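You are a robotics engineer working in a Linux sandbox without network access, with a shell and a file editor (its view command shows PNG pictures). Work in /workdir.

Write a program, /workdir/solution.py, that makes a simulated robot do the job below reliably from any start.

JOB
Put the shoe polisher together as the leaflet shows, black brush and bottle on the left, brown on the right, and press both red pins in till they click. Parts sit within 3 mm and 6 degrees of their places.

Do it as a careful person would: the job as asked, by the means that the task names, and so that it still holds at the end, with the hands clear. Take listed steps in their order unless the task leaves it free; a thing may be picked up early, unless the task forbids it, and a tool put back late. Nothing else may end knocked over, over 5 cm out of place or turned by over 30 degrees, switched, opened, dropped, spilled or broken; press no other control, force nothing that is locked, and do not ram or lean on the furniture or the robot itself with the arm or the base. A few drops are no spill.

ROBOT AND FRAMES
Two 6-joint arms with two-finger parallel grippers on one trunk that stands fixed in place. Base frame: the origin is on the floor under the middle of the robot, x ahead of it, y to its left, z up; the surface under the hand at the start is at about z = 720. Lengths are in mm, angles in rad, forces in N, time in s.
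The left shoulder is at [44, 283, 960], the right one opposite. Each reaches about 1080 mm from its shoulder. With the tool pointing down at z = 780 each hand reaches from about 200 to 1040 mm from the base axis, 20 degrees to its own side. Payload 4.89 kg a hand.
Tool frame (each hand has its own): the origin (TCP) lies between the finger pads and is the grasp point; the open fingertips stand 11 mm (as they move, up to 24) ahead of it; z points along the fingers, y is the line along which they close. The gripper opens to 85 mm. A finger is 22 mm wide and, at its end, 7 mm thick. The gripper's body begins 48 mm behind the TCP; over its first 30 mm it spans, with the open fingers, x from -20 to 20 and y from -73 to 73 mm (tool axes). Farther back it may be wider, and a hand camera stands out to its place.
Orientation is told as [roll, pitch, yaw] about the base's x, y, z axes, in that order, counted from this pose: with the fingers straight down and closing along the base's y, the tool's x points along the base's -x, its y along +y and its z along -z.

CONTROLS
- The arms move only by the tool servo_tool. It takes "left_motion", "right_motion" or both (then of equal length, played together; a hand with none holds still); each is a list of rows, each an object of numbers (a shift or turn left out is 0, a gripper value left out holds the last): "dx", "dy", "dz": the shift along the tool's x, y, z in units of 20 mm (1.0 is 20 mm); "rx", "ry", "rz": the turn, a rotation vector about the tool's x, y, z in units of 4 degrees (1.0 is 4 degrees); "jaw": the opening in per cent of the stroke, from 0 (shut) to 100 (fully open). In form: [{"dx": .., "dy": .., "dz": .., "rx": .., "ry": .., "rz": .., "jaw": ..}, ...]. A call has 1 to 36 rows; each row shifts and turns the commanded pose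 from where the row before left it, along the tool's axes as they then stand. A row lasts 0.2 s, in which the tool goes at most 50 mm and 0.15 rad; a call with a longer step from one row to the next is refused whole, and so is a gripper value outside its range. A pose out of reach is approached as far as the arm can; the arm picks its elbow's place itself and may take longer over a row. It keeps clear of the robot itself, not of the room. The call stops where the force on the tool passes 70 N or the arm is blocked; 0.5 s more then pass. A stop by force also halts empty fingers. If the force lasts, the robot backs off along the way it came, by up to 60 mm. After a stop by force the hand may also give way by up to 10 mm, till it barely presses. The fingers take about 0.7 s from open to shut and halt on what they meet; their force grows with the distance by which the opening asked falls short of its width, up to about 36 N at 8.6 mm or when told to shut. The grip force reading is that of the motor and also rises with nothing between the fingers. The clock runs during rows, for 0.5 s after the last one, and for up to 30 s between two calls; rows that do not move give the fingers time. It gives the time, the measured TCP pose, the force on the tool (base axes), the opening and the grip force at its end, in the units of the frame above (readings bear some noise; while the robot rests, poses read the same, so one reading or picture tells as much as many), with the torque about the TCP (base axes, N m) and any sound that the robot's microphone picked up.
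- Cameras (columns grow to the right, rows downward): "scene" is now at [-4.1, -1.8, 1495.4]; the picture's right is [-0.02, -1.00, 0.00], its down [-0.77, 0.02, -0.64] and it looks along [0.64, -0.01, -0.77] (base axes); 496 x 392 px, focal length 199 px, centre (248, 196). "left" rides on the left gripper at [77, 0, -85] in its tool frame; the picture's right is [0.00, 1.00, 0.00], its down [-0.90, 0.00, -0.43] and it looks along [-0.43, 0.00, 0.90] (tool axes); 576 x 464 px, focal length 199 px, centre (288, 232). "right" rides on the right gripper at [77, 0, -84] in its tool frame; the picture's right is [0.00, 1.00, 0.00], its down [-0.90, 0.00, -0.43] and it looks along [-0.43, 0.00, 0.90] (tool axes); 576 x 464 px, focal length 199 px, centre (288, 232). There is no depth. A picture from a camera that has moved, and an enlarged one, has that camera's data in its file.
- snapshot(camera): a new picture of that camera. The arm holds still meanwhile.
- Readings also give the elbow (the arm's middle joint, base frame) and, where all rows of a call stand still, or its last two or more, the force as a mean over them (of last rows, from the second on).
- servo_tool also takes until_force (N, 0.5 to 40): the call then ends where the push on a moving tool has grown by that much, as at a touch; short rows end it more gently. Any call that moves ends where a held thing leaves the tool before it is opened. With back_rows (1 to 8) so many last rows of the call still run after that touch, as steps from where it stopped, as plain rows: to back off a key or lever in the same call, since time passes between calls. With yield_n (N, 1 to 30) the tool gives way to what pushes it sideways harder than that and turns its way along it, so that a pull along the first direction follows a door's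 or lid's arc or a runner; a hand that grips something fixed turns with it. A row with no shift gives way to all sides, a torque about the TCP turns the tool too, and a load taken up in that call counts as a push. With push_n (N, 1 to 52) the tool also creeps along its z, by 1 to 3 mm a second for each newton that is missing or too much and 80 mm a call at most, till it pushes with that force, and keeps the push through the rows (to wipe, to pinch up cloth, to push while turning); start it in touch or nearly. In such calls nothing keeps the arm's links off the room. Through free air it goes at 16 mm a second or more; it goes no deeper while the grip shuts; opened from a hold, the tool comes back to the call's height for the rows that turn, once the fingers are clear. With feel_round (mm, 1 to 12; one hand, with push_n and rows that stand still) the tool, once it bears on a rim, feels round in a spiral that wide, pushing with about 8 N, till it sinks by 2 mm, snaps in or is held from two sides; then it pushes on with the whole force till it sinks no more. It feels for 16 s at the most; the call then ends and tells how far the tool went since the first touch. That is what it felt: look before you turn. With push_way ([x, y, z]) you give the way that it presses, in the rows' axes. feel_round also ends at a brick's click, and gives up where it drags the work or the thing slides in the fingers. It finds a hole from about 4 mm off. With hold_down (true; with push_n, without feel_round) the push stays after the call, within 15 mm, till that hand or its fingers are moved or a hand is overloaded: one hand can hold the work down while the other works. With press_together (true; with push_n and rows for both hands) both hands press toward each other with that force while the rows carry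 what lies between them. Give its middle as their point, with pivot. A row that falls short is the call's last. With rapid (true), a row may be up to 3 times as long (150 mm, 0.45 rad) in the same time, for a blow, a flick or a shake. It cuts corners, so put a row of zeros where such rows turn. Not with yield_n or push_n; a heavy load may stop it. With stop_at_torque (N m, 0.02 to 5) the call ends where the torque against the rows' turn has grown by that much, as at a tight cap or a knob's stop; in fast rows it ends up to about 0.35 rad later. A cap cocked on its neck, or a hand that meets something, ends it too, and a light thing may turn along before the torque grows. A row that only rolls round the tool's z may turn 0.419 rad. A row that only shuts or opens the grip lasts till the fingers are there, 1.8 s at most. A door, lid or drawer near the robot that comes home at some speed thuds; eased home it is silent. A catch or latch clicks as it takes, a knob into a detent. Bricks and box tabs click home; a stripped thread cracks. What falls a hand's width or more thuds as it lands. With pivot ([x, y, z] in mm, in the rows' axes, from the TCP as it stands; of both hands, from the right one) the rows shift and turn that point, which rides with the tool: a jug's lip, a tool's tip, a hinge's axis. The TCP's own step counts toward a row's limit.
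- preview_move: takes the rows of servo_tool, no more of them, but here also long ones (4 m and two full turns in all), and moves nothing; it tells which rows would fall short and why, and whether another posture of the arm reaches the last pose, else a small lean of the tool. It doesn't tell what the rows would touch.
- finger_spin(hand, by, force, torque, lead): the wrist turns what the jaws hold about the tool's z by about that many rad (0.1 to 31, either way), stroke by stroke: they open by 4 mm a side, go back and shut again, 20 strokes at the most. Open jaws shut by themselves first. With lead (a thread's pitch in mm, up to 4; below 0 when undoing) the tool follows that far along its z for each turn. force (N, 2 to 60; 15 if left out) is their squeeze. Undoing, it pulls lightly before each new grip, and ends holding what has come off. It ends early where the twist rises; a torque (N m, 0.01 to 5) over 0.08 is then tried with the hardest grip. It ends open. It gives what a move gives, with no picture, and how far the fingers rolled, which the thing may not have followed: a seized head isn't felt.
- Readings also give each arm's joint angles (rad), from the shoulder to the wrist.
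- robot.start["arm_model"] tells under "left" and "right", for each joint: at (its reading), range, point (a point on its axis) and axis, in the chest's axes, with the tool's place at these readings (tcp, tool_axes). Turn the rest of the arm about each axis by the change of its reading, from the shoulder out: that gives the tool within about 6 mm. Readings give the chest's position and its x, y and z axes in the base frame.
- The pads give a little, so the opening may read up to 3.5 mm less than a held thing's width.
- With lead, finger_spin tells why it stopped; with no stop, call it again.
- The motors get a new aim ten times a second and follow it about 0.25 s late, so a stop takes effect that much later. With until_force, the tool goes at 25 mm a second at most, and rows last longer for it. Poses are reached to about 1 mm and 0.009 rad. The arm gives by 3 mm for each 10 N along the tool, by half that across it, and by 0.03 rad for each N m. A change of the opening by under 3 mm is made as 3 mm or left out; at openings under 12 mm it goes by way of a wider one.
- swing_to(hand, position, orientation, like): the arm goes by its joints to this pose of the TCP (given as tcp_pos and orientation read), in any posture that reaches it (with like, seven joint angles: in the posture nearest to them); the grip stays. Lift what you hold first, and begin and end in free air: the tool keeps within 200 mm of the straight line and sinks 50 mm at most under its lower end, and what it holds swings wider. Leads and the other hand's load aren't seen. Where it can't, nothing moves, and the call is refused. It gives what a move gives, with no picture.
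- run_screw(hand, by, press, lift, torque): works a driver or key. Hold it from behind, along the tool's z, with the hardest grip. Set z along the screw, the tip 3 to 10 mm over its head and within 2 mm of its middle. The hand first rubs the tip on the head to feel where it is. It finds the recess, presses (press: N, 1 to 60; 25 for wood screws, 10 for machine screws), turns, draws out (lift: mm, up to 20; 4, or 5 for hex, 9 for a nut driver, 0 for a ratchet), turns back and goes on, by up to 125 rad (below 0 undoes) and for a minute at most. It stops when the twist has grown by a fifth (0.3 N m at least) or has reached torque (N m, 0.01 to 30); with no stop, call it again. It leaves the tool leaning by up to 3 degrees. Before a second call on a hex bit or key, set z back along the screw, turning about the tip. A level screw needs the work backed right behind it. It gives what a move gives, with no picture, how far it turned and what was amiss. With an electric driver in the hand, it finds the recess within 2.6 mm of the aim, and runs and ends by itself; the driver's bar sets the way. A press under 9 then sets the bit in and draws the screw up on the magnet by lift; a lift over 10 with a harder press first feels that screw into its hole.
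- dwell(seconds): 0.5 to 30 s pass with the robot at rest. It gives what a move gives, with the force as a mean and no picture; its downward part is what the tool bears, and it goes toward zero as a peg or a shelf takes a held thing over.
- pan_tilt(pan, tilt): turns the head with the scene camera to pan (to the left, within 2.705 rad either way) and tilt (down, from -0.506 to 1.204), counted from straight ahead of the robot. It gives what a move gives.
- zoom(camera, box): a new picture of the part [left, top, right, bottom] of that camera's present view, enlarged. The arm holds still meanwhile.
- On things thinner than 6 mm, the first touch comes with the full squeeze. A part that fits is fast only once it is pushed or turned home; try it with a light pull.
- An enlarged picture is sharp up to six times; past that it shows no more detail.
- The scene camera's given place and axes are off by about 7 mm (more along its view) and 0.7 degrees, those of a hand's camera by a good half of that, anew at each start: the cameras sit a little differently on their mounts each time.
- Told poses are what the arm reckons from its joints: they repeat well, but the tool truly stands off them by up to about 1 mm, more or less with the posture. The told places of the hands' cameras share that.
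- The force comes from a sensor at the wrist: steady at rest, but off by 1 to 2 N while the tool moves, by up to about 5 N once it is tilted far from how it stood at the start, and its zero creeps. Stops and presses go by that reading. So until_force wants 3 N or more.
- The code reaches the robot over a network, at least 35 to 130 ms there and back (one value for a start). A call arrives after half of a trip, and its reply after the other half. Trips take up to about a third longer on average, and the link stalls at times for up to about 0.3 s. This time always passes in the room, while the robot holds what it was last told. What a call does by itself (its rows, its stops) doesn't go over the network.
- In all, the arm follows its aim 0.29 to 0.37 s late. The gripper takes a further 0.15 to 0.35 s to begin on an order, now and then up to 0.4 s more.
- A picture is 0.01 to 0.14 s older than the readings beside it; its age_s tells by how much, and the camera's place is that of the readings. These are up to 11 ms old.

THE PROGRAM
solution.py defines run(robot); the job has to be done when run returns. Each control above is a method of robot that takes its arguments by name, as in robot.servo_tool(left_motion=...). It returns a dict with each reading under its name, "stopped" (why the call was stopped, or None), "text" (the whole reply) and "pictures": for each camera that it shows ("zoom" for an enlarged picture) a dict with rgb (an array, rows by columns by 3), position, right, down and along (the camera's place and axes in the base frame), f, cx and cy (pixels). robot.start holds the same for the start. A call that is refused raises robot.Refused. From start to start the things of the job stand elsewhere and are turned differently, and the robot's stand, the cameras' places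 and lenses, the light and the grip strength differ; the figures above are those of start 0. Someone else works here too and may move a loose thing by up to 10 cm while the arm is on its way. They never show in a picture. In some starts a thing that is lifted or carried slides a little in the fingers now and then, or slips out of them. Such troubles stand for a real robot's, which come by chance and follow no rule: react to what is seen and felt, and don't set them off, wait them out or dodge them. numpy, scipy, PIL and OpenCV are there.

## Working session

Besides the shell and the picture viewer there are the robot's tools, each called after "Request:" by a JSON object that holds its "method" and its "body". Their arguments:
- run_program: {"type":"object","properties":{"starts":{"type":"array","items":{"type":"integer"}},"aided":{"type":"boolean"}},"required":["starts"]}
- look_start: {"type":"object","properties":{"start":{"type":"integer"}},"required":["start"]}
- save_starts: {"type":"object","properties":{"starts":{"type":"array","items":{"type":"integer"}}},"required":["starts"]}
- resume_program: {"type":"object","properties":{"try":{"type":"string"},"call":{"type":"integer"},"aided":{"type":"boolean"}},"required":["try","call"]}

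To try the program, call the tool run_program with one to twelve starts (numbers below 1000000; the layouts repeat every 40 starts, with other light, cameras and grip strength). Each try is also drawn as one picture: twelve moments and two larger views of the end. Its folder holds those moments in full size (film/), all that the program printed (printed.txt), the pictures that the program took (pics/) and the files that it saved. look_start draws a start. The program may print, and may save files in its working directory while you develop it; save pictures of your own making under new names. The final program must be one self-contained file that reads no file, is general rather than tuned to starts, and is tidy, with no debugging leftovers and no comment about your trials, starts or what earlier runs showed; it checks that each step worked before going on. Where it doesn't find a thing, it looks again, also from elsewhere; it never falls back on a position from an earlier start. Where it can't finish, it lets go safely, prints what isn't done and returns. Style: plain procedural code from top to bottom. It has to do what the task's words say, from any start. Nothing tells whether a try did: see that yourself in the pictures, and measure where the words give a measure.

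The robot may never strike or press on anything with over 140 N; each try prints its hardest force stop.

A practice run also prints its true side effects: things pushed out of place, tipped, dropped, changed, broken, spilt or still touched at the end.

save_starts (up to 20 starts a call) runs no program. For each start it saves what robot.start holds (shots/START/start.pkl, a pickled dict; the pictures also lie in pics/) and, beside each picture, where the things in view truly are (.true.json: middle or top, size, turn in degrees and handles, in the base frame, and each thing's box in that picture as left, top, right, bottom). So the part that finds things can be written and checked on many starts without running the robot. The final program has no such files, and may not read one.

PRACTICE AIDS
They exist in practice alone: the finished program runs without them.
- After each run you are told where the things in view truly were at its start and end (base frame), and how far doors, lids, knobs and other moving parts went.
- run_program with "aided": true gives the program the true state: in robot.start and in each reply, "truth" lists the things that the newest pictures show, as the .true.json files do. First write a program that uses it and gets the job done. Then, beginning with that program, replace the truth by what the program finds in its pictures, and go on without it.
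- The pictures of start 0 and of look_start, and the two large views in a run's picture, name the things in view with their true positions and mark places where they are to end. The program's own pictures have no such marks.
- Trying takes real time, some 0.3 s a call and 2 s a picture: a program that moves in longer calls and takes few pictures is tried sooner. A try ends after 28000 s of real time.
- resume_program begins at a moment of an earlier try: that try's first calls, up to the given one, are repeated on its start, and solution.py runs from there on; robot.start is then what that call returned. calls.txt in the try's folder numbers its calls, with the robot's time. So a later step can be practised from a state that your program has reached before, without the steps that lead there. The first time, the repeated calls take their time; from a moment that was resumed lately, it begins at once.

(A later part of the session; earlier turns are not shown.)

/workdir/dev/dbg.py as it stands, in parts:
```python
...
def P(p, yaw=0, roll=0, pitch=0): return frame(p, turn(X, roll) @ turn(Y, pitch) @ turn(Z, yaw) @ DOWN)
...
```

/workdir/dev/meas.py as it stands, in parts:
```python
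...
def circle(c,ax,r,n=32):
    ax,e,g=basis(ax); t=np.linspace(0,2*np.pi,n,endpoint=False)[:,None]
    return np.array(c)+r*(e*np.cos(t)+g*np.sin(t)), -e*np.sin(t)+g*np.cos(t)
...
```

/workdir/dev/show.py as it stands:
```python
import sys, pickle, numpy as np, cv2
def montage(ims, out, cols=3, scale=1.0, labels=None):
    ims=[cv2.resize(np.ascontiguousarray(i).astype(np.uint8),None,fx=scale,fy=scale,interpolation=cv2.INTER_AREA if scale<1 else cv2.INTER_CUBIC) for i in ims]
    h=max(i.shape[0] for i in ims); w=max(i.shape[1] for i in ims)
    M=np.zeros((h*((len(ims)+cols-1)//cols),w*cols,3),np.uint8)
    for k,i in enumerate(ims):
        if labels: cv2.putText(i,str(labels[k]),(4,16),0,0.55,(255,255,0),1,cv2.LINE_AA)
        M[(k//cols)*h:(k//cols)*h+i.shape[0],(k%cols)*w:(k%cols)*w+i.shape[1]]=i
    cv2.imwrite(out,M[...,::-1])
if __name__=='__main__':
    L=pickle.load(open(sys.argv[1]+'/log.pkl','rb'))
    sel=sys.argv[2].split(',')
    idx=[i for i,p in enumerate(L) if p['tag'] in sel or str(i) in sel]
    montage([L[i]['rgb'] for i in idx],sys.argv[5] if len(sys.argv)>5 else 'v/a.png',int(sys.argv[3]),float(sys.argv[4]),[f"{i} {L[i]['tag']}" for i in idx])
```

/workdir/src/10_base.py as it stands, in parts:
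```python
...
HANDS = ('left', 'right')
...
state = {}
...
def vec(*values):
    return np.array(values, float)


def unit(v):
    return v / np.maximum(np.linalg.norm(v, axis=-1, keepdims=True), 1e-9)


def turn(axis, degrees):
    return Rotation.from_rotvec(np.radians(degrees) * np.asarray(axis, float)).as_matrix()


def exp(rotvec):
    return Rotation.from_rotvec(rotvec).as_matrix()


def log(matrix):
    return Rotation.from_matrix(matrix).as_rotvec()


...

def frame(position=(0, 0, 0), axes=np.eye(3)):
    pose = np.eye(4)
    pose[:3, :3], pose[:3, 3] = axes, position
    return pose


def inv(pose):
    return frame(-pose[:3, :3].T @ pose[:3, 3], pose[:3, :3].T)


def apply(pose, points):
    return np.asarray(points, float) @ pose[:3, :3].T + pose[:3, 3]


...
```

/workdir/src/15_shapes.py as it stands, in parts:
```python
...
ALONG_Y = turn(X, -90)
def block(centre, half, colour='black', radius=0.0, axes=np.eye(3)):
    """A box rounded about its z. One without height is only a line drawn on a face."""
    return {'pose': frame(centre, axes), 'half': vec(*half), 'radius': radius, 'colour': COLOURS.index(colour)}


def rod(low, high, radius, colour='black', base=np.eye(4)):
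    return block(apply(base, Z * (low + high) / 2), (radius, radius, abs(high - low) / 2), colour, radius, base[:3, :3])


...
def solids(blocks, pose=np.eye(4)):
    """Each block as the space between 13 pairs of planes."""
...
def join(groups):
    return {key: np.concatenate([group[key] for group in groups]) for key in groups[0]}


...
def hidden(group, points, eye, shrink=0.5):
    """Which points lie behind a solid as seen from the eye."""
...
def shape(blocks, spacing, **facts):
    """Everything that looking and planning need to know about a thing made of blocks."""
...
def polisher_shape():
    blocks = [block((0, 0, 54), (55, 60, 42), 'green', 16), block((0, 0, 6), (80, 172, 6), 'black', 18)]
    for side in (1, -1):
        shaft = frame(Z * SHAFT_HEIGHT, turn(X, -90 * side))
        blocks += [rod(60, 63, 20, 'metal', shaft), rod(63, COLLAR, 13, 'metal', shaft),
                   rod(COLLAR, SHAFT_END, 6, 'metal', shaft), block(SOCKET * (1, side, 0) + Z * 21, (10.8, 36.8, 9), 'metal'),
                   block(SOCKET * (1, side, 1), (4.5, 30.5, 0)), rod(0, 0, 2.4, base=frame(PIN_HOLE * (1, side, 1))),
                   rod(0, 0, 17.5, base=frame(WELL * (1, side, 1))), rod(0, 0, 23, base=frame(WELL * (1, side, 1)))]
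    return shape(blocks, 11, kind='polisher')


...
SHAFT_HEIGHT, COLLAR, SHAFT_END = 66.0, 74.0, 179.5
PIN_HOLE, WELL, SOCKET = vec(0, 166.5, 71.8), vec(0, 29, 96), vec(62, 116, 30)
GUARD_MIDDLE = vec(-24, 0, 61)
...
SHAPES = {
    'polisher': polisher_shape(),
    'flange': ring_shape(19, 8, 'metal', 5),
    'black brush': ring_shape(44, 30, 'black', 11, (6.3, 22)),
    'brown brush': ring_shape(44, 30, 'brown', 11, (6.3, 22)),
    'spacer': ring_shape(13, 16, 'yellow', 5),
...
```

View /workdir/v/a.png

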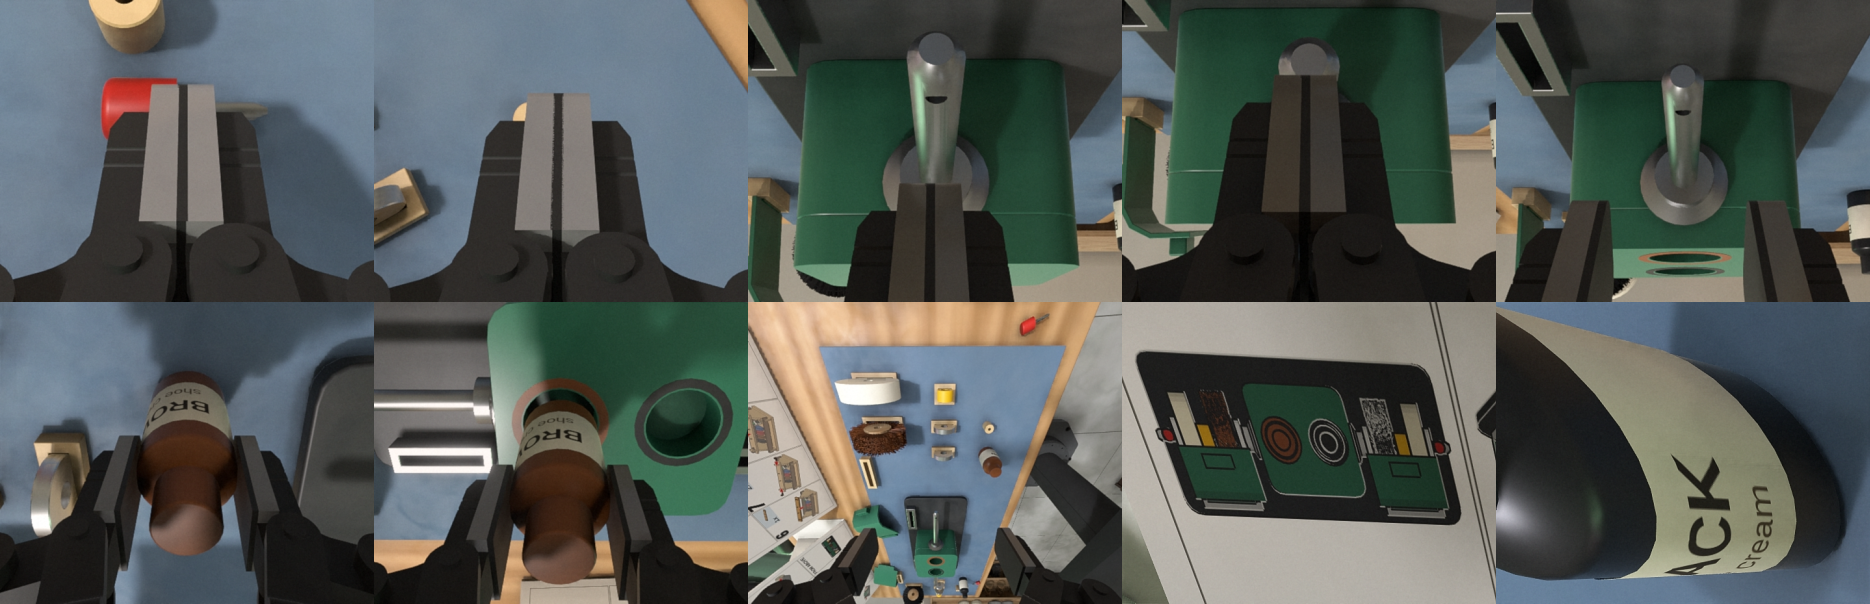

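```bash
cd /workdir && cat > src/30_fit.py <<'E'
# ---------------------------------------------------------------- pictures

EDGE_BINS = 8


def develop(camera, picture):
    """Turns a picture into a view: its camera, its colour gradients and its edge strength by direction."""
    axes = np.array([picture['right'], picture['down'], picture['along']]).T
    rgb = np.asarray(picture['rgb'], np.float32)
    soft = cv2.GaussianBlur(np.sqrt(rgb + 4), (0, 0), 1.0)
    slope = [cv2.Sobel(soft, -1, *order, ksize=1, scale=0.5) for order in ((1, 0), (0, 1))]
    xx, xy, yy = (cv2.blur((a * b).sum(2), (2, 2), anchor=(0, 0)) * 0 + (a * b).sum(2) for a, b in
                  ((slope[0], slope[0]), (slope[0], slope[1]), (slope[1], slope[1])))
    across = [np.sqrt(np.maximum(c * c * xx + 2 * c * s * xy + s * s * yy, 0))
              for c, s in ((float(np.cos(a)), float(np.sin(a))) for a in np.arange(EDGE_BINS) * np.pi / EDGE_BINS)]
    edges = [np.clip((across[k] - 2 * across[k - EDGE_BINS // 2] - 0.1) / 0.4, 0, 1) for k in range(EDGE_BINS)]
    return {'camera': camera, 'told': frame(picture['position'], Rotation.from_matrix(axes).as_matrix()),
            'f': picture['f'], 'centre': vec(picture['cx'], picture['cy']) - 0.5, 'limit': vec(*rgb.shape[1::-1]) - 1,
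            'rgb': rgb, 'slope': slope, 'edges': np.array(edges), 'screens': []}


def viewpoint(view):
    return inv(state['base'][view['camera']]) @ view['told'] @ state['mount'][view['camera']]


def project(view, points):
    """Pixels of points that are given in the camera's frame."""
    return view['centre'] + view['f'] * points[..., :2] / np.maximum(points[..., 2:], 1)


def in_picture(view, pixels, margin=3):
    return ((pixels > margin) & (pixels < view['limit'] - margin)).all(-1)


def lookup(maps, layer, pixels):
    columns, rows = (np.clip(np.rint(pixels[..., k]), 0, maps.shape[2 - k] - 1).astype(int) for k in (0, 1))
    return maps[layer, rows, columns]


def blurred(maps, sigma):
    return np.array([cv2.GaussianBlur(layer, (0, 0), sigma) for layer in maps])


def showing(edges, towards):
    """Edges that show from a direction: outlines, and sharp creases between two faces that are seen."""
    first, second = ((edges[:, k] * towards).sum(-1) > 0 for k in (2, 3))
    smooth = abs((edges[:, 2] * edges[:, 3]).sum(-1) - 0.9) < 0.095
    return (first != second) | (first & second & ~smooth)


def edge_normals(points, tangents):
    """Directions across edges in the picture, from points and tangents in the camera's frame."""
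    along = tangents[..., :2] * points[..., 2:] - points[..., :2] * tangents[..., 2:]
    return unit(along[..., ::-1] * (-1, 1))


def edge_bins(normals):
    return np.rint(np.arctan2(normals[..., 1], normals[..., 0]) * EDGE_BINS / np.pi).astype(int) % EDGE_BINS


def visible_edges(form, pose, view, others):
    """The edges of a shape at a pose that nothing hides in this view."""
    camera = viewpoint(view)
    eye = camera[:3, 3]
    edges = form['edges'][showing(form['edges'], apply(inv(pose), eye) - form['edges'][:, 0])]
    points = apply(pose, edges[:, 0])
    seen = apply(inv(camera), points)
    free = in_picture(view, project(view, seen)) & (seen[:, 2] > 25)
    screens = join([solids(form['blocks'], pose)] + others + view['screens'])
    free[free] = ~hidden(screens, points[free], eye)
    return edges[free]


# ---------------------------------------------------------------- fitting shapes to edges

def best_shift(view, pixels, normals, span):
    """The shift in the picture, up to span pixels, that lays an outline on the most edges."""
    step = max(1.0, span / 24)
    steps = np.arange(-span, span + 0.1, step)
    shifts = np.stack(np.meshgrid(steps, steps), -1).reshape(-1, 2)
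    hits = lookup(blurred(view['edges'], 1.2 * step), edge_bins(normals), pixels + shifts[:, None]).mean(1)
    return shifts[np.argmax(hits * (1 - 0.15 * ((shifts / span) ** 2).sum(1)))]


def nearest_edges(view, pixels, normals, reach):
    """For each point, how far along its normal the likeliest edge lies, and whether there is one."""
    spread = np.linspace(-1, 1, 25)
    probes = (pixels[:, None] + (reach[:, None] * spread)[..., None] * normals[:, None]).astype(np.float32)
    dx, dy = (cv2.remap(layer, probes[..., 0], probes[..., 1], cv2.INTER_CUBIC) for layer in view['slope'])
    nx, ny = normals[:, 0, None, None], normals[:, 1, None, None]
    across, along = np.linalg.norm(dx * nx + dy * ny, axis=2), np.linalg.norm(dy * nx - dx * ny, axis=2)
    before, here, after = across[:, :-2], across[:, 1:-1], across[:, 2:]
    peaks = (here > before) & (here >= after) & (here > 0.13) & (here > 1.5 * along[:, 1:-1])
    pick = np.arange(len(pixels)), (peaks * np.minimum(here, 0.8) * np.exp(-1.2 * spread[1:-1] ** 2)).argmax(1)
    fraction = 0.5 * (before - after)[pick] / np.minimum((before - 2 * here + after)[pick], -1e-6)
    return reach * (spread[1:-1][pick[1]] + np.clip(fraction, -1, 1) / 12), peaks[pick]


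def nudge(values):
    return frame(values[:3], exp(np.radians(values[3:6])))


def fit(form, pose, views, doubt, others=(), span=0.0, reaches=(3, 2, 1.2, 0.8), basis=np.eye(4), mount_doubt=None):
    """Moves a shape till its edges lie on those in the views.

    doubt tells how far the pose may be off, in mm and degrees about the basis (a frame of the shape).
    With span, each view is first searched that many mm around. With mount_doubt the camera's seat is
    fitted as well. Returns the pose, the share of edge points that found their edge, and the seat's change.
    """
    doubt = np.maximum(np.r_[doubt, mount_doubt or ()], 1e-3)
    values, support = np.zeros(len(doubt)), 0.0
    cameras = [inv(viewpoint(view)) for view in views]

    def moved(x):
        return pose @ basis @ nudge(x) @ inv(basis), nudge(x[6:]) if mount_doubt else np.eye(4)

    def misses(x):
        placed, seat = moved(x)
        return np.concatenate([((project(view, apply(inv(seat) @ camera @ placed, points)) - targets) * weights).sum(1)
                               for view, camera, points, targets, weights in matches])

    for stage, reach in enumerate(reaches):
        placed, seat = moved(values)
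        matches, total = [], 0
        for view, camera in zip(views, cameras):
            edges = visible_edges(form, placed, view, list(others))
            if len(edges) < 6:
                continue
            into = inv(seat) @ camera @ placed
            seen = apply(into, edges[:, 0])
            pixels, normals = project(view, seen), edge_normals(seen, edges[:, 1] @ into[:3, :3].T)
            scale = view['f'] / seen[:, 2]
            if span and stage == 0:
                pixels = pixels + best_shift(view, pixels, normals, span * np.median(scale))
            offsets, found = nearest_edges(view, pixels, normals, np.maximum(reach * scale, 2.0))
            weights = normals / np.maximum(0.3 * reach * scale, 0.5)[:, None]
            matches.append((view, camera, edges[found, 0], (pixels + offsets[:, None] * normals)[found], weights[found]))
            total += len(edges)
        if total == 0:
            return pose, 0.0, np.eye(4)
        for _ in range(2):
            miss = misses(values)
            slopes = np.stack([(misses(values + 1e-3 * step) - miss) / 1e-3 for step in np.eye(len(values))], 1)
            change = np.zeros(len(values))
            for repeat in range(8):
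                trust = 0.25 / (1 + (miss + slopes @ change) ** 2) if repeat else np.full(len(miss), 0.1)
                change = -np.linalg.solve(slopes.T @ (slopes * trust[:, None]) + np.diag(doubt ** -2),
                                          slopes.T @ (trust * miss) + values / doubt ** 2)
            values = values + change
        support = np.sum(abs(misses(values)) < 2) / total
    placed, seat = moved(values)
    return placed, support, seat


E
python3 - <<'E'
import re
p='/workdir/src/30_fit.py'; s=open(p).read()
s=s.replace("""    xx, xy, yy = (cv2.blur((a * b).sum(2), (2, 2), anchor=(0, 0)) * 0 + (a * b).sum(2) for a, b in
                  ((slope[0], slope[0]), (slope[0], slope[1]), (slope[1], slope[1])))
""","""    xx, xy, yy = ((slope[a] * slope[b]).sum(2) for a, b in ((0, 0), (0, 1), (1, 1)))
""")
open(p,'w').write(s)
E
cat > dev/off.py <<'E'
"""Offline helpers: exec the sources and draw overlays."""
import glob, pickle, sys, time
sys.path.insert(0,'/workdir/dev')
from show import montage
for f in sorted(glob.glob('/workdir/src/*.py')): exec(compile(open(f).read(),f,'exec'))
np.set_printoptions(suppress=True,precision=2,linewidth=160)
STARTS=[1,3,4,6,7,8,12,14,15,16,18,19]
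def load(s): return pickle.load(open(f'/workdir/runs/009_start{s}/log.pkl','rb'))
def true_machine(L):
    F=np.array([t['centre'] for t in L[0]['truth'] if 'spacer' in t['name']]+[t['centre'] for p in L for t in p['truth'] if 'spacer' in t['name']])
    return vec(np.median(F[:,0])+15,(F[:,1].max()+F[:,1].min())/2,729)
def overlay(view,items,crop=None):
    im=np.ascontiguousarray(view['rgb'].astype(np.uint8)); allp=[]
    for form,pose,*rest in items:
        e=visible_edges(form,pose,view,rest[0] if rest else [])
        if not len(e): continue
        px=project(view,apply(inv(viewpoint(view))@pose,e[:,0])); allp.append(px)
    k=1
    if crop and allp:
        a=np.vstack(allp); c=(a.max(0)+a.min(0))/2; h=(a.max(0)-a.min(0)).max()*0.65+6; k=crop/2/h
        im=cv2.warpAffine(im,np.array([[k,0,crop/2-k*c[0]],[0,k,crop/2-k*c[1]]]),(crop,crop),flags=cv2.INTER_CUBIC); allp=[(p-c)*k+crop/2 for p in allp]
    elif crop: return np.zeros((crop,crop,3),np.uint8)
    for px in allp:
        for p in px: cv2.circle(im,tuple(np.round(p*8).astype(int).tolist()),9,(255,0,255),-1,cv2.LINE_AA,3)
    return im
E
cat > /tmp/t.py <<'E'
exec(open('/workdir/dev/off.py').read())
rng=np.random.default_rng(0); ims=[]; CAL={}
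for s in STARTS:
    L=load(s); M=true_machine(L); state.update(base={},mount={})
    for h in HANDS:
        t=time.time()
        V=[develop(h,p) for p in L if p['hand']==h and p['tag']=='cal']
        state['base'][h]=frame(M+rng.normal(0,8,3)*(1,1,0.3)); state['mount'][h]=np.eye(4)
        for span,re in ((30,(3,)),(6,(2,1.5,1,0.7,0.5))):
            pose,sup,seat=fit(SHAPES['polisher'],np.eye(4),V,(20,20,5,.3,.3,3),span=span,reaches=re,mount_doubt=(4,4,4,.6,.6,.6))
            state['base'][h]=state['base'][h]@pose; state['mount'][h]=state['mount'][h]@seat
        B=state['base'][h]; m=state['mount'][h]
        per=[fit(SHAPES['polisher'],np.eye(4),[v],(2,2,2,0,0,0),reaches=(1,.7))[0][:3,3] for v in V]
        print(s,h,B[:3,3]-M,np.degrees(log(B[:3,:3])),m[:3,3],np.degrees(log(m[:3,:3])),round(sup,2),abs(np.array(per)).max(0),round(time.time()-t,1))
        if s in(1,14): ims+=[overlay(v,[(SHAPES['polisher'],np.eye(4))]) for v in V]
    CAL[s]=(state['base'],state['mount'])
pickle.dump(CAL,open('/workdir/dev/cal.pkl','wb'))
montage(ims[:12],'/workdir/v/a.png',4,0.8)
E
python3 /tmp/t.py
```

```text
1 left [0.16 0.88 0.57] [ 0.09 -0.01 -0.03] [ 2.34 -2.46  0.1 ] [ 0.01 -0.24  0.51] 0.82 [0.58 0.48 0.46] 0.4
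1 right [1.16 0.38 0.18] [-0.05 -0.04 -0.04] [-2.85  0.01 -2.42] [ 0.18 -0.24  0.27] 0.83 [0.15 0.52 0.29] 0.3
3 left [-0.27 -0.06  0.72] [ 0.08 -0.02 -0.18] [ 3.    4.9  -2.37] [ 0.21 -0.05 -0.07] 0.82 [0.29 0.63 0.49] 0.3
3 right [ 0.04 -1.4   1.35] [-0.1  -0.12 -0.13] [-0.46  1.23  0.03] [0.12 0.11 0.09] 0.77 [0.28 0.86 0.52] 0.3
4 left [0.05 0.28 0.33] [ 0.11 -0.04  0.1 ] [-4.42  0.19 -1.08] [ 0.15  0.33 -0.15] 0.83 [0.19 0.12 0.17] 0.3
4 right [-1.65  0.24 -0.57] [-0.1   0.1  -0.12] [-3.16 -2.75 -0.69] [-0.26 -0.3  -0.06] 0.77 [0.12 0.37 0.24] 0.3
6 left [-0.51  0.38  0.43] [0.11 0.01 0.02] [ 0.22 -0.26 -1.28] [ 0.03 -0.25  0.33] 0.79 [0.07 0.29 0.19] 0.3
6 right [-0.64  0.75  0.7 ] [ 0.05  0.05 -0.18] [-0.56  2.   -4.08] [-0.01 -0.15  0.29] 0.79 [0.32 0.69 0.31] 0.4
7 left [-0.73 -0.55  0.09] [-0.01  0.11 -0.05] [ 2.64 -3.67 -9.97] [0.07 0.51 0.01] 0.82 [0.29 0.29 0.48] 0.3
7 right [-0.27 -0.47  0.71] [-0.05  0.02 -0.13] [-2.98 -3.87  4.91] [0.02 0.08 0.33] 0.78 [0.24 0.17 0.27] 0.4
8 left [-0.21 -1.3   0.28] [-0.08  0.02  0.02] [-6.49 -3.64  3.54] [ 0.06  0.05 -0.06] 0.84 [0.04 0.04 0.08] 0.3
8 right [ 0.67 -1.4   0.19] [-0.09 -0.02 -0.04] [ 0.56 -0.55 -3.55] [0.3  0.07 0.06] 0.81 [0.34 0.48 0.31] 0.4
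12 left [-1.07  0.47  0.19] [0.13 0.25 0.08] [0.77 3.67 1.4 ] [-0.14  0.27  0.17] 0.78 [0.38 0.76 0.64] 0.3
12 right [-1.28 -1.09  0.26] [-0.12  0.01 -0.01] [-0.96  0.1   5.4 ] [ 0.06 -0.4   0.05] 0.82 [0.26 1.06 0.58] 0.4
14 left [ 0.14 -1.72  1.84] [ 0.09 -0.25 -0.05] [-1.54 -7.4  -2.69] [-0.27  0.04  0.12] 0.74 [0.87 1.18 0.76] 0.4
14 right [-0.92 -0.15  0.1 ] [-0.16  0.01 -0.01] [-0.63 -0.78  2.46] [-0.12 -0.3  -0.02] 0.84 [0.11 0.27 0.26] 0.3
15 left [-0.32 -0.47  1.16] [-0.07  0.   -0.16] [-2.8   1.8  -4.18] [ 0.3  -0.24  0.38] 0.8 [0.04 0.11 0.42] 0.3
15 right [ 0.82 -1.14 -0.34] [-0.12 -0.07 -0.19] [ 3.05 -0.98 -2.5 ] [-0.26  0.01  0.08] 0.73 [0.06 0.33 0.33] 0.3
16 left [-0.67  0.52  1.05] [-0.11  0.13  0.03] [3.11 3.82 3.4 ] [ 0.25 -0.5   0.56] 0.72 [0.24 0.61 0.91] 0.4
16 right [ 1.91 -0.19 -0.24] [-0.12  0.03 -0.35] [-1.51  0.76  3.98] [-0.37 -0.11  0.26] 0.77 [0.27 0.41 0.47] 0.3
18 left [0.26 0.01 0.87] [ 0.07 -0.14 -0.07] [0.86 1.1  4.08] [-0.28 -0.12  0.1 ] 0.79 [0.16 0.17 0.18] 0.3
18 right [-0.26  1.06  0.95] [-0.04 -0.2   0.06] [-0.95  1.22 -1.85] [ 0.07 -0.18 -0.15] 0.76 [0.8  0.64 0.64] 0.4
19 left [-1.82 -0.32  0.37] [ 0.04  0.13 -0.17] [ 3.26 -3.19  7.88] [-0.23  0.05 -0.25] 0.81 [0.47 0.48 0.32] 0.3
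19 right [-0.55  0.76  0.  ] [-0.02 -0.02 -0.18] [-2.48  2.92  2.92] [ 0.18 -0.1   0.3 ] 0.73 [0.34 1.   0.64] 0.4
```

View /workdir/v/a.png

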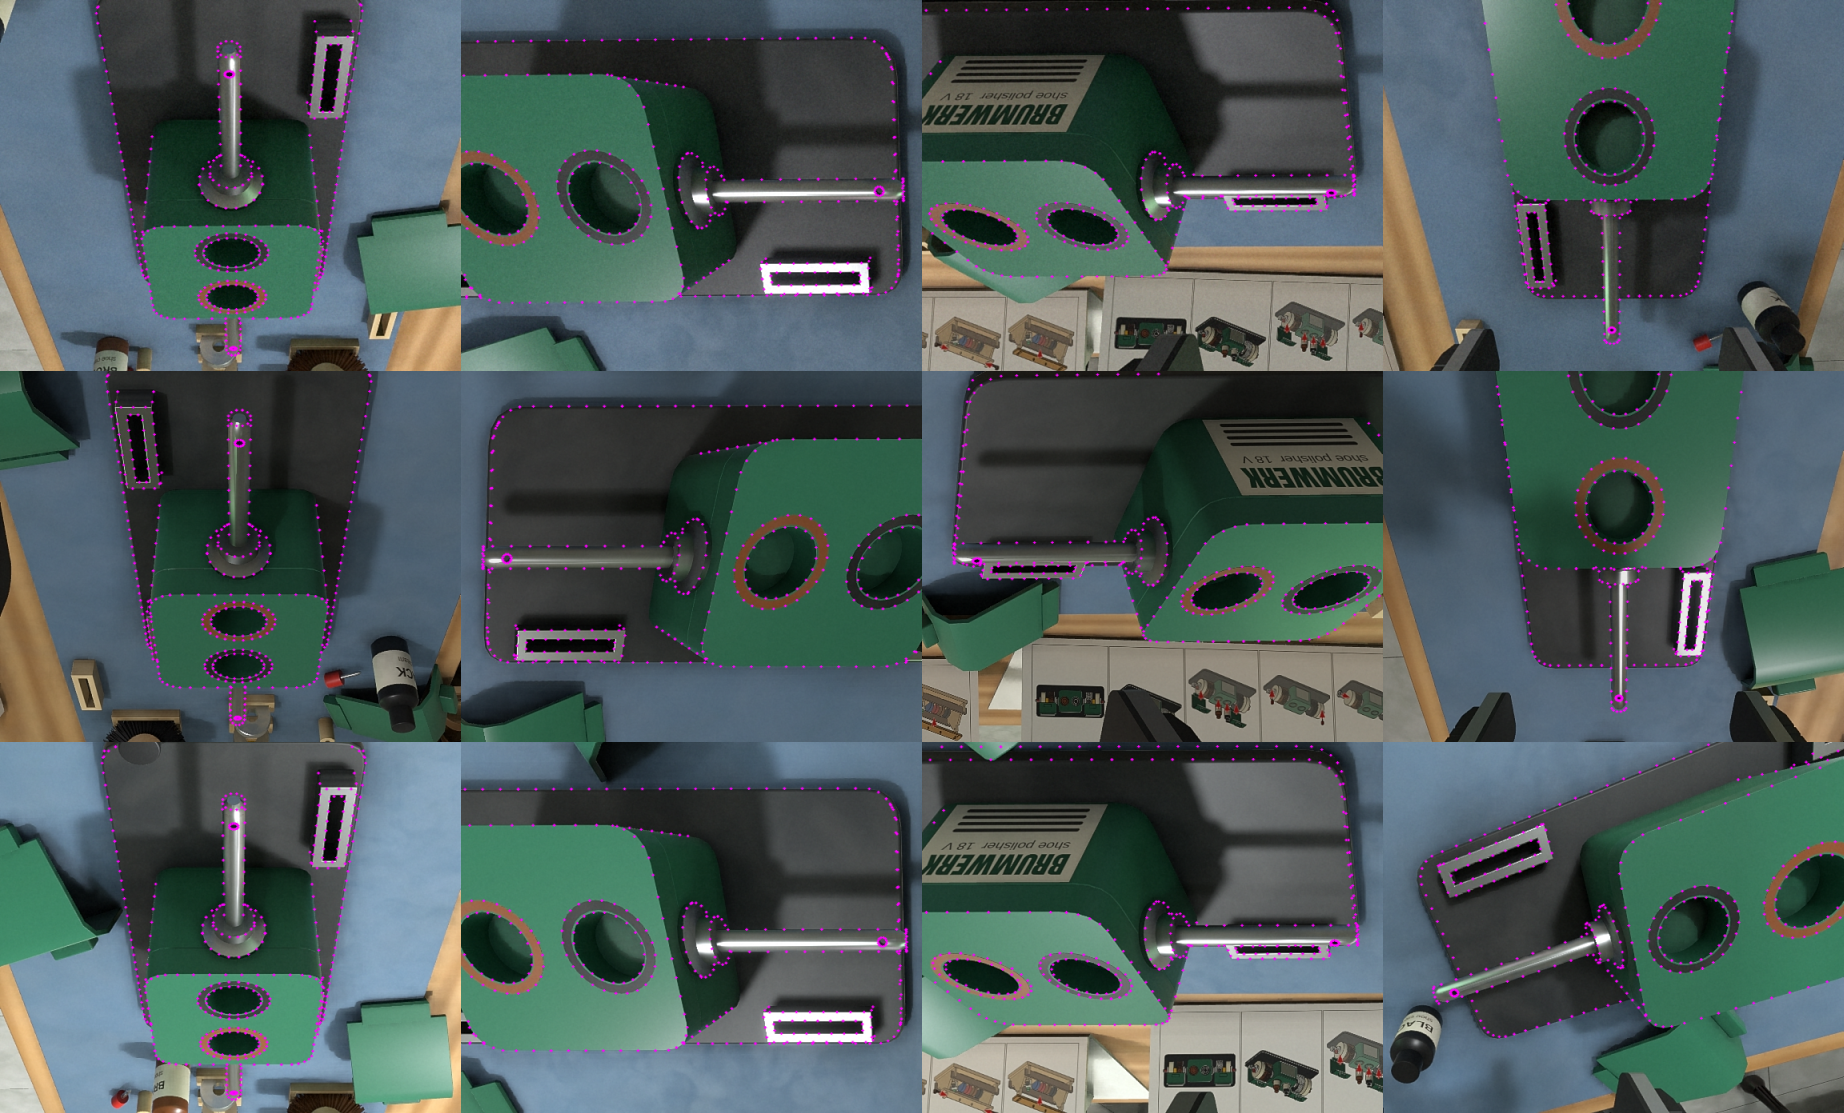

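```bash
cd /workdir && cat > /tmp/t.py <<'E'
exec(open('/workdir/dev/off.py').read())
CAL=pickle.load(open('/workdir/dev/cal.pkl','rb')); D=[]
for s in STARTS[:8]:
    L=load(s); state.update(base=CAL[s][0],mount=CAL[s][1])
    for p in L:
        if p['tag']=='cal':
            v=develop(p['hand'],p); D.append((s,v,fit(SHAPES['polisher'],np.eye(4),[v],(2,2,2,.1,.1,.1),reaches=(1,.7))[0]))
others=solids(SHAPES['polisher']['blocks'][:1])
def score(blocks):
    f=shape(blocks,8); t=[]
    for s,v,pose in D:
        state.update(base=CAL[s][0],mount=CAL[s][1])
        e=visible_edges(f,pose,v,[] if blocks[0]['half'][2]>30 else [others])
        if len(e)<3: continue
        into=inv(viewpoint(v))@pose; seen=apply(into,e[:,0]); n=edge_normals(seen,e[:,1]@into[:3,:3].T)
        o,ok=nearest_edges(v,project(v,seen),n,np.full(len(e),3.)); t.append(ok*np.exp(-(o/0.8)**2))
    return round(np.concatenate(t).mean(),3)
def scan(name,f,vals): print(name,[(x,float(score(f(x)))) for x in vals])
sh=[frame(Z*66,turn(X,-90*s)) for s in (1,-1)]
scan('plate y',lambda x:[block((0,0,6),(80,x,6),'black',20)],[172,173,174,175,176,177])
scan('plate x',lambda x:[block((0,0,6),(x,175,6),'black',20)],[79,79.5,80,80.5,81])
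scan('plate r',lambda x:[block((0,0,6),(80,175,6),'black',x)],[16,18,20,22,24])
scan('plate h',lambda x:[block((0,0,x/2),(80,175,x/2),'black',20)],[10,11,12,13,14])
scan('body r',lambda x:[block((0,0,54),(55,60,42),'green',x)],[14,15,16,17,18,20])
scan('collar r',lambda x:[rod(63,74,x,'metal',b) for b in sh],[10,11,11.5,12,12.5,13,14])
scan('collar y',lambda x:[rod(65,x,12,'metal',b) for b in sh],[72,73,74,75,76])
scan('disc r',lambda x:[rod(60,62,x,'metal',b) for b in sh],[19,20,21,22])
scan('disc y',lambda x:[rod(60,x,20,'metal',b) for b in sh],[60.5,61,62,63,64])
scan('end',lambda x:[rod(x-1,x,3.3,'metal',b) for b in sh],[178,179,179.5,180,181])
scan('end r',lambda x:[rod(179,179.8,x,'metal',b) for b in sh],[3,3.3,3.6,4])
scan('well',lambda x:[block((0,0,54),(5,6,42),'green')]+[rod(0,0,x,base=frame((0,s*29,96))) for s in (1,-1)],[17,17.3,17.6,18,18.5,19])
scan('wellz',lambda x:[block((0,0,54),(5,6,42),'green')]+[rod(0,0,23,base=frame((0,s*29,x))) for s in (1,-1)],[96,96.3,96.6,97])
scan('sockz',lambda x:[block((62,s*116,(12+x)/2),(10.8,36.8,(x-12)/2)) for s in (1,-1)],[29,29.5,30,30.5])
scan('sockx',lambda x:[block((x,s*116,21),(10.8,36.8,9)) for s in (1,-1)],[61.5,62,62.5])
scan('sockw',lambda x:[block((62,s*116,21),(x,26+x,9)) for s in (1,-1)],[10,10.3,10.6,11])
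E
python3 /tmp/t.py
```

```text
plate y [(172, 0.524), (173, 0.554), (174, 0.549), (175, 0.613), (176, 0.525), (177, 0.513)]
plate x [(79, 0.29), (79.5, 0.384), (80, 0.613), (80.5, 0.396), (81, 0.265)]
plate r [(16, 0.592), (18, 0.63), (20, 0.613), (22, 0.608), (24, 0.598)]
plate h [(10, 0.397), (11, 0.517), (12, 0.613), (13, 0.511), (14, 0.328)]
body r [(14, 0.605), (15, 0.649), (16, 0.601), (17, 0.544), (18, 0.508), (20, 0.458)]
collar r [(10, 0.111), (11, 0.129), (11.5, 0.131), (12, 0.166), (12.5, 0.327), (13, 0.463), (14, 0.103)]
collar y [(72, 0.156), (73, 0.179), (74, 0.189), (75, 0.202), (76, 0.178)]
disc r [(19, 0.196), (20, 0.417), (21, 0.228), (22, 0.154)]
disc y [(60.5, 0.422), (61, 0.357), (62, 0.417), (63, 0.719), (64, 0.406)]
end [(178, 0.082), (179, 0.183), (179.5, 0.281), (180, 0.253), (181, 0.155)]
end r [(3, 0.252), (3.3, 0.29), (3.6, 0.272), (4, 0.195)]
well [(17, 0.27), (17.3, 0.446), (17.6, 0.405), (18, 0.122), (18.5, 0.207), (19, 0.124)]
wellz [(96, 0.501), (96.3, 0.493), (96.6, 0.356), (97, 0.219)]
sockz [(29, 0.481), (29.5, 0.549), (30, 0.555), (30.5, 0.495)]
sockx [(61.5, 0.392), (62, 0.555), (62.5, 0.378)]
sockw [(10, 0.233), (10.3, 0.348), (10.6, 0.508), (11, 0.499)]
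```

```bash
cd /workdir && python3 - <<'E'
p='/workdir/src/15_shapes.py'; s=open(p).read()
s=s.replace("""'green', 16), block((0, 0, 6), (80, 172, 6), 'black', 18)]""","""'green', 15), block((0, 0, 6), (80, 175, 6), 'black', 18)]""")
s=s.replace("""                   rod(COLLAR, SHAFT_END, 6, 'metal', shaft), block(SOCKET * (1, side, 0) + Z * 21, (10.8, 36.8, 9), 'metal'),
""","""                   rod(COLLAR, SHAFT_END - 3, 6, 'metal', shaft), rod(SHAFT_END, SHAFT_END, 3.3, base=shaft),
                   block(SOCKET * (1, side, 0) + Z * 21, (10.8, 36.8, 9), 'metal'),
""").replace("vec(0, 29, 96), vec","vec(0, 29, 96.1), vec")
open(p,'w').write(s)
E
cat > /tmp/t.py <<'E'
exec(open('/workdir/dev/off.py').read())
CAL=pickle.load(open('/workdir/dev/cal.pkl','rb'))
NAME={'metal flange':'flange','black brush wheel':'black brush','brown brush wheel':'brown brush','yellow spacer':'spacer','felt buff':'buff','black cream bottle':'black bottle','brown cream bottle':'brown bottle'}
D={}
for s in STARTS:
    L=load(s); M=true_machine(L); state.update(base=CAL[s][0],mount=CAL[s][1])
    T={(t['name'],tuple(t['centre'])):t for p in L for t in p['truth']}
    things=[('polisher',np.eye(4))]+[(NAME[n],frame(vec(*c)-M,np.eye(3) if 'bottle' in n else ALONG_Y)) for n,c in T if n in NAME]
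    G=[solids([block(vec(*c)-M,(65,65,40),radius=65)]) for n,c in T if 'guard' in n]
    S=join([solids(SHAPES[n]['blocks'],p) for n,p in things]+G)
    for p in L:
        if p['tag']!='wide': continue
        v=develop(p['hand'],p); cam=viewpoint(v); im=v['rgb'].reshape(-1,3); m=(im[:,2]>im[:,0]*1.25+3)&(im[:,2]>im[:,1]*1.08)
        N=cv2.GaussianBlur(v['rgb'],(0,0),0.7)/np.median(im[m],0)*(95,115,135)
        def take(key,P):
            px=project(v,apply(inv(cam),P)); ok=in_picture(v,px)&(px[:,1]<340)
            if ok.any(): ok[ok]=~hidden(S,P[ok],cam[:3,3])
            D.setdefault(key,[]).append(N[np.rint(px[ok,1]).astype(int),np.rint(px[ok,0]).astype(int)])
        for n,pose in things:
            k=SHAPES[n]['skin']; P=apply(pose,k[:,:3]); ok=((k[:,3:6]@pose[:3,:3].T*unit(cam[:3,3]-P)).sum(1)>0.5)&(P[:,2]>16)
            if n=='polisher': take('green',P[ok&(k[:,7]==0)&(abs(P[:,0])>26)&(P[:,0]>-50)]); take('plate',apply(pose,k[(k[:,7]==3)&(k[:,5]>.5),:3]))
            elif 'bottle' in n: take(n,P[ok&(k[:,7]!=5)]); take('label',P[ok&(k[:,7]==5)])
            else: take(n,P[ok])
        for n,c in T:
            if 'pin' in n:
                q=vec(*c)-M; px=project(v,apply(inv(cam),q[None]))[0].astype(int)
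                if in_picture(v,px,14) and px[1]<340:
                    w=N[px[1]-12:px[1]+12,px[0]-12:px[0]+12].reshape(-1,3); D.setdefault('red',[]).append(w[np.argsort(-w[:,0]/(w[:,1]+5))[:40]])
        g=np.random.default_rng(s); take('mat',np.c_[g.uniform(-185,165,400),g.uniform(-440,440,400),np.zeros(400)])
        take('table',np.c_[g.uniform(180,215,100),g.uniform(-440,440,100),np.full(100,-9)]); take('table',np.c_[g.uniform(-185,165,100),g.uniform(470,490,100),np.full(100,-9)])
ims=[]
for k,x in D.items():
    x=np.vstack(x)+6; f=np.c_[np.log(x[:,0]/x[:,1]),np.log(x[:,2]/x[:,1]),np.log(x.mean(1)/120)]
    print(f'{k:13s}',len(x),*[np.percentile(f[:,j],[5,25,50,75,95]) for j in range(3)])
E
python3 /tmp/t.py
```

```text
green         2353 [-0.81 -0.69 -0.64 -0.53 -0.31] [-0.33 -0.27 -0.25 -0.21 -0.13] [-1.19 -0.31 -0.2  -0.08  0.12]
plate         10629 [-0.14 -0.03 -0.01  0.    0.02] [-0.13 -0.03 -0.01  0.01  0.03] [-1.33 -0.8  -0.6  -0.4  -0.11]
flange        2696 [-0.08 -0.03 -0.01  0.01  0.06] [-0.12 -0.07 -0.04 -0.01  0.05] [-0.28 -0.18 -0.02  0.19  0.72]
black brush   1107 [-0.16 -0.07 -0.02  0.01  0.15] [-0.25 -0.06 -0.02  0.02  0.1 ] [-2.45 -2.   -1.6  -1.23 -0.46]
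spacer        2463 [0.1  0.18 0.21 0.24 0.26] [-1.79 -1.57 -1.32 -0.97 -0.53] [-0.27  0.08  0.24  0.33  0.42]
buff          2264 [0.01 0.03 0.04 0.05 0.09] [-0.26 -0.14 -0.11 -0.09 -0.04] [-0.35  0.06  0.31  0.59  0.73]
black bottle  943 [-0.16 -0.08 -0.03  0.    0.04] [-0.14 -0.05 -0.01  0.02  0.1 ] [-1.52 -1.32 -1.06 -0.73 -0.02]
label         371 [-0.08 -0.06 -0.04  0.01  0.04] [-0.17 -0.14 -0.11 -0.07 -0.04] [-0.44 -0.13  0.02  0.14  0.29]
brown brush   1115 [0.07 0.34 0.46 0.52 0.63] [-0.63 -0.48 -0.39 -0.25  0.05] [-1.68 -1.18 -0.96 -0.74 -0.41]
brown bottle  1005 [0.11 0.35 0.45 0.5  0.54] [-0.55 -0.48 -0.39 -0.22 -0.06] [-1.11 -0.74 -0.46 -0.24  0.16]
red           2680 [1.13 1.22 1.26 1.29 1.34] [-0.2  -0.16 -0.13 -0.1  -0.05] [-0.83 -0.42 -0.28 -0.2  -0.1 ]
mat           9776 [-0.2  -0.19 -0.17 -0.16  0.05] [-0.16  0.13  0.15  0.16  0.17] [-0.56 -0.1   0.01  0.07  0.18]
table         5526 [0.13 0.2  0.22 0.24 0.28] [-0.43 -0.38 -0.36 -0.3  -0.21] [-0.01  0.12  0.2   0.28  0.39]
```

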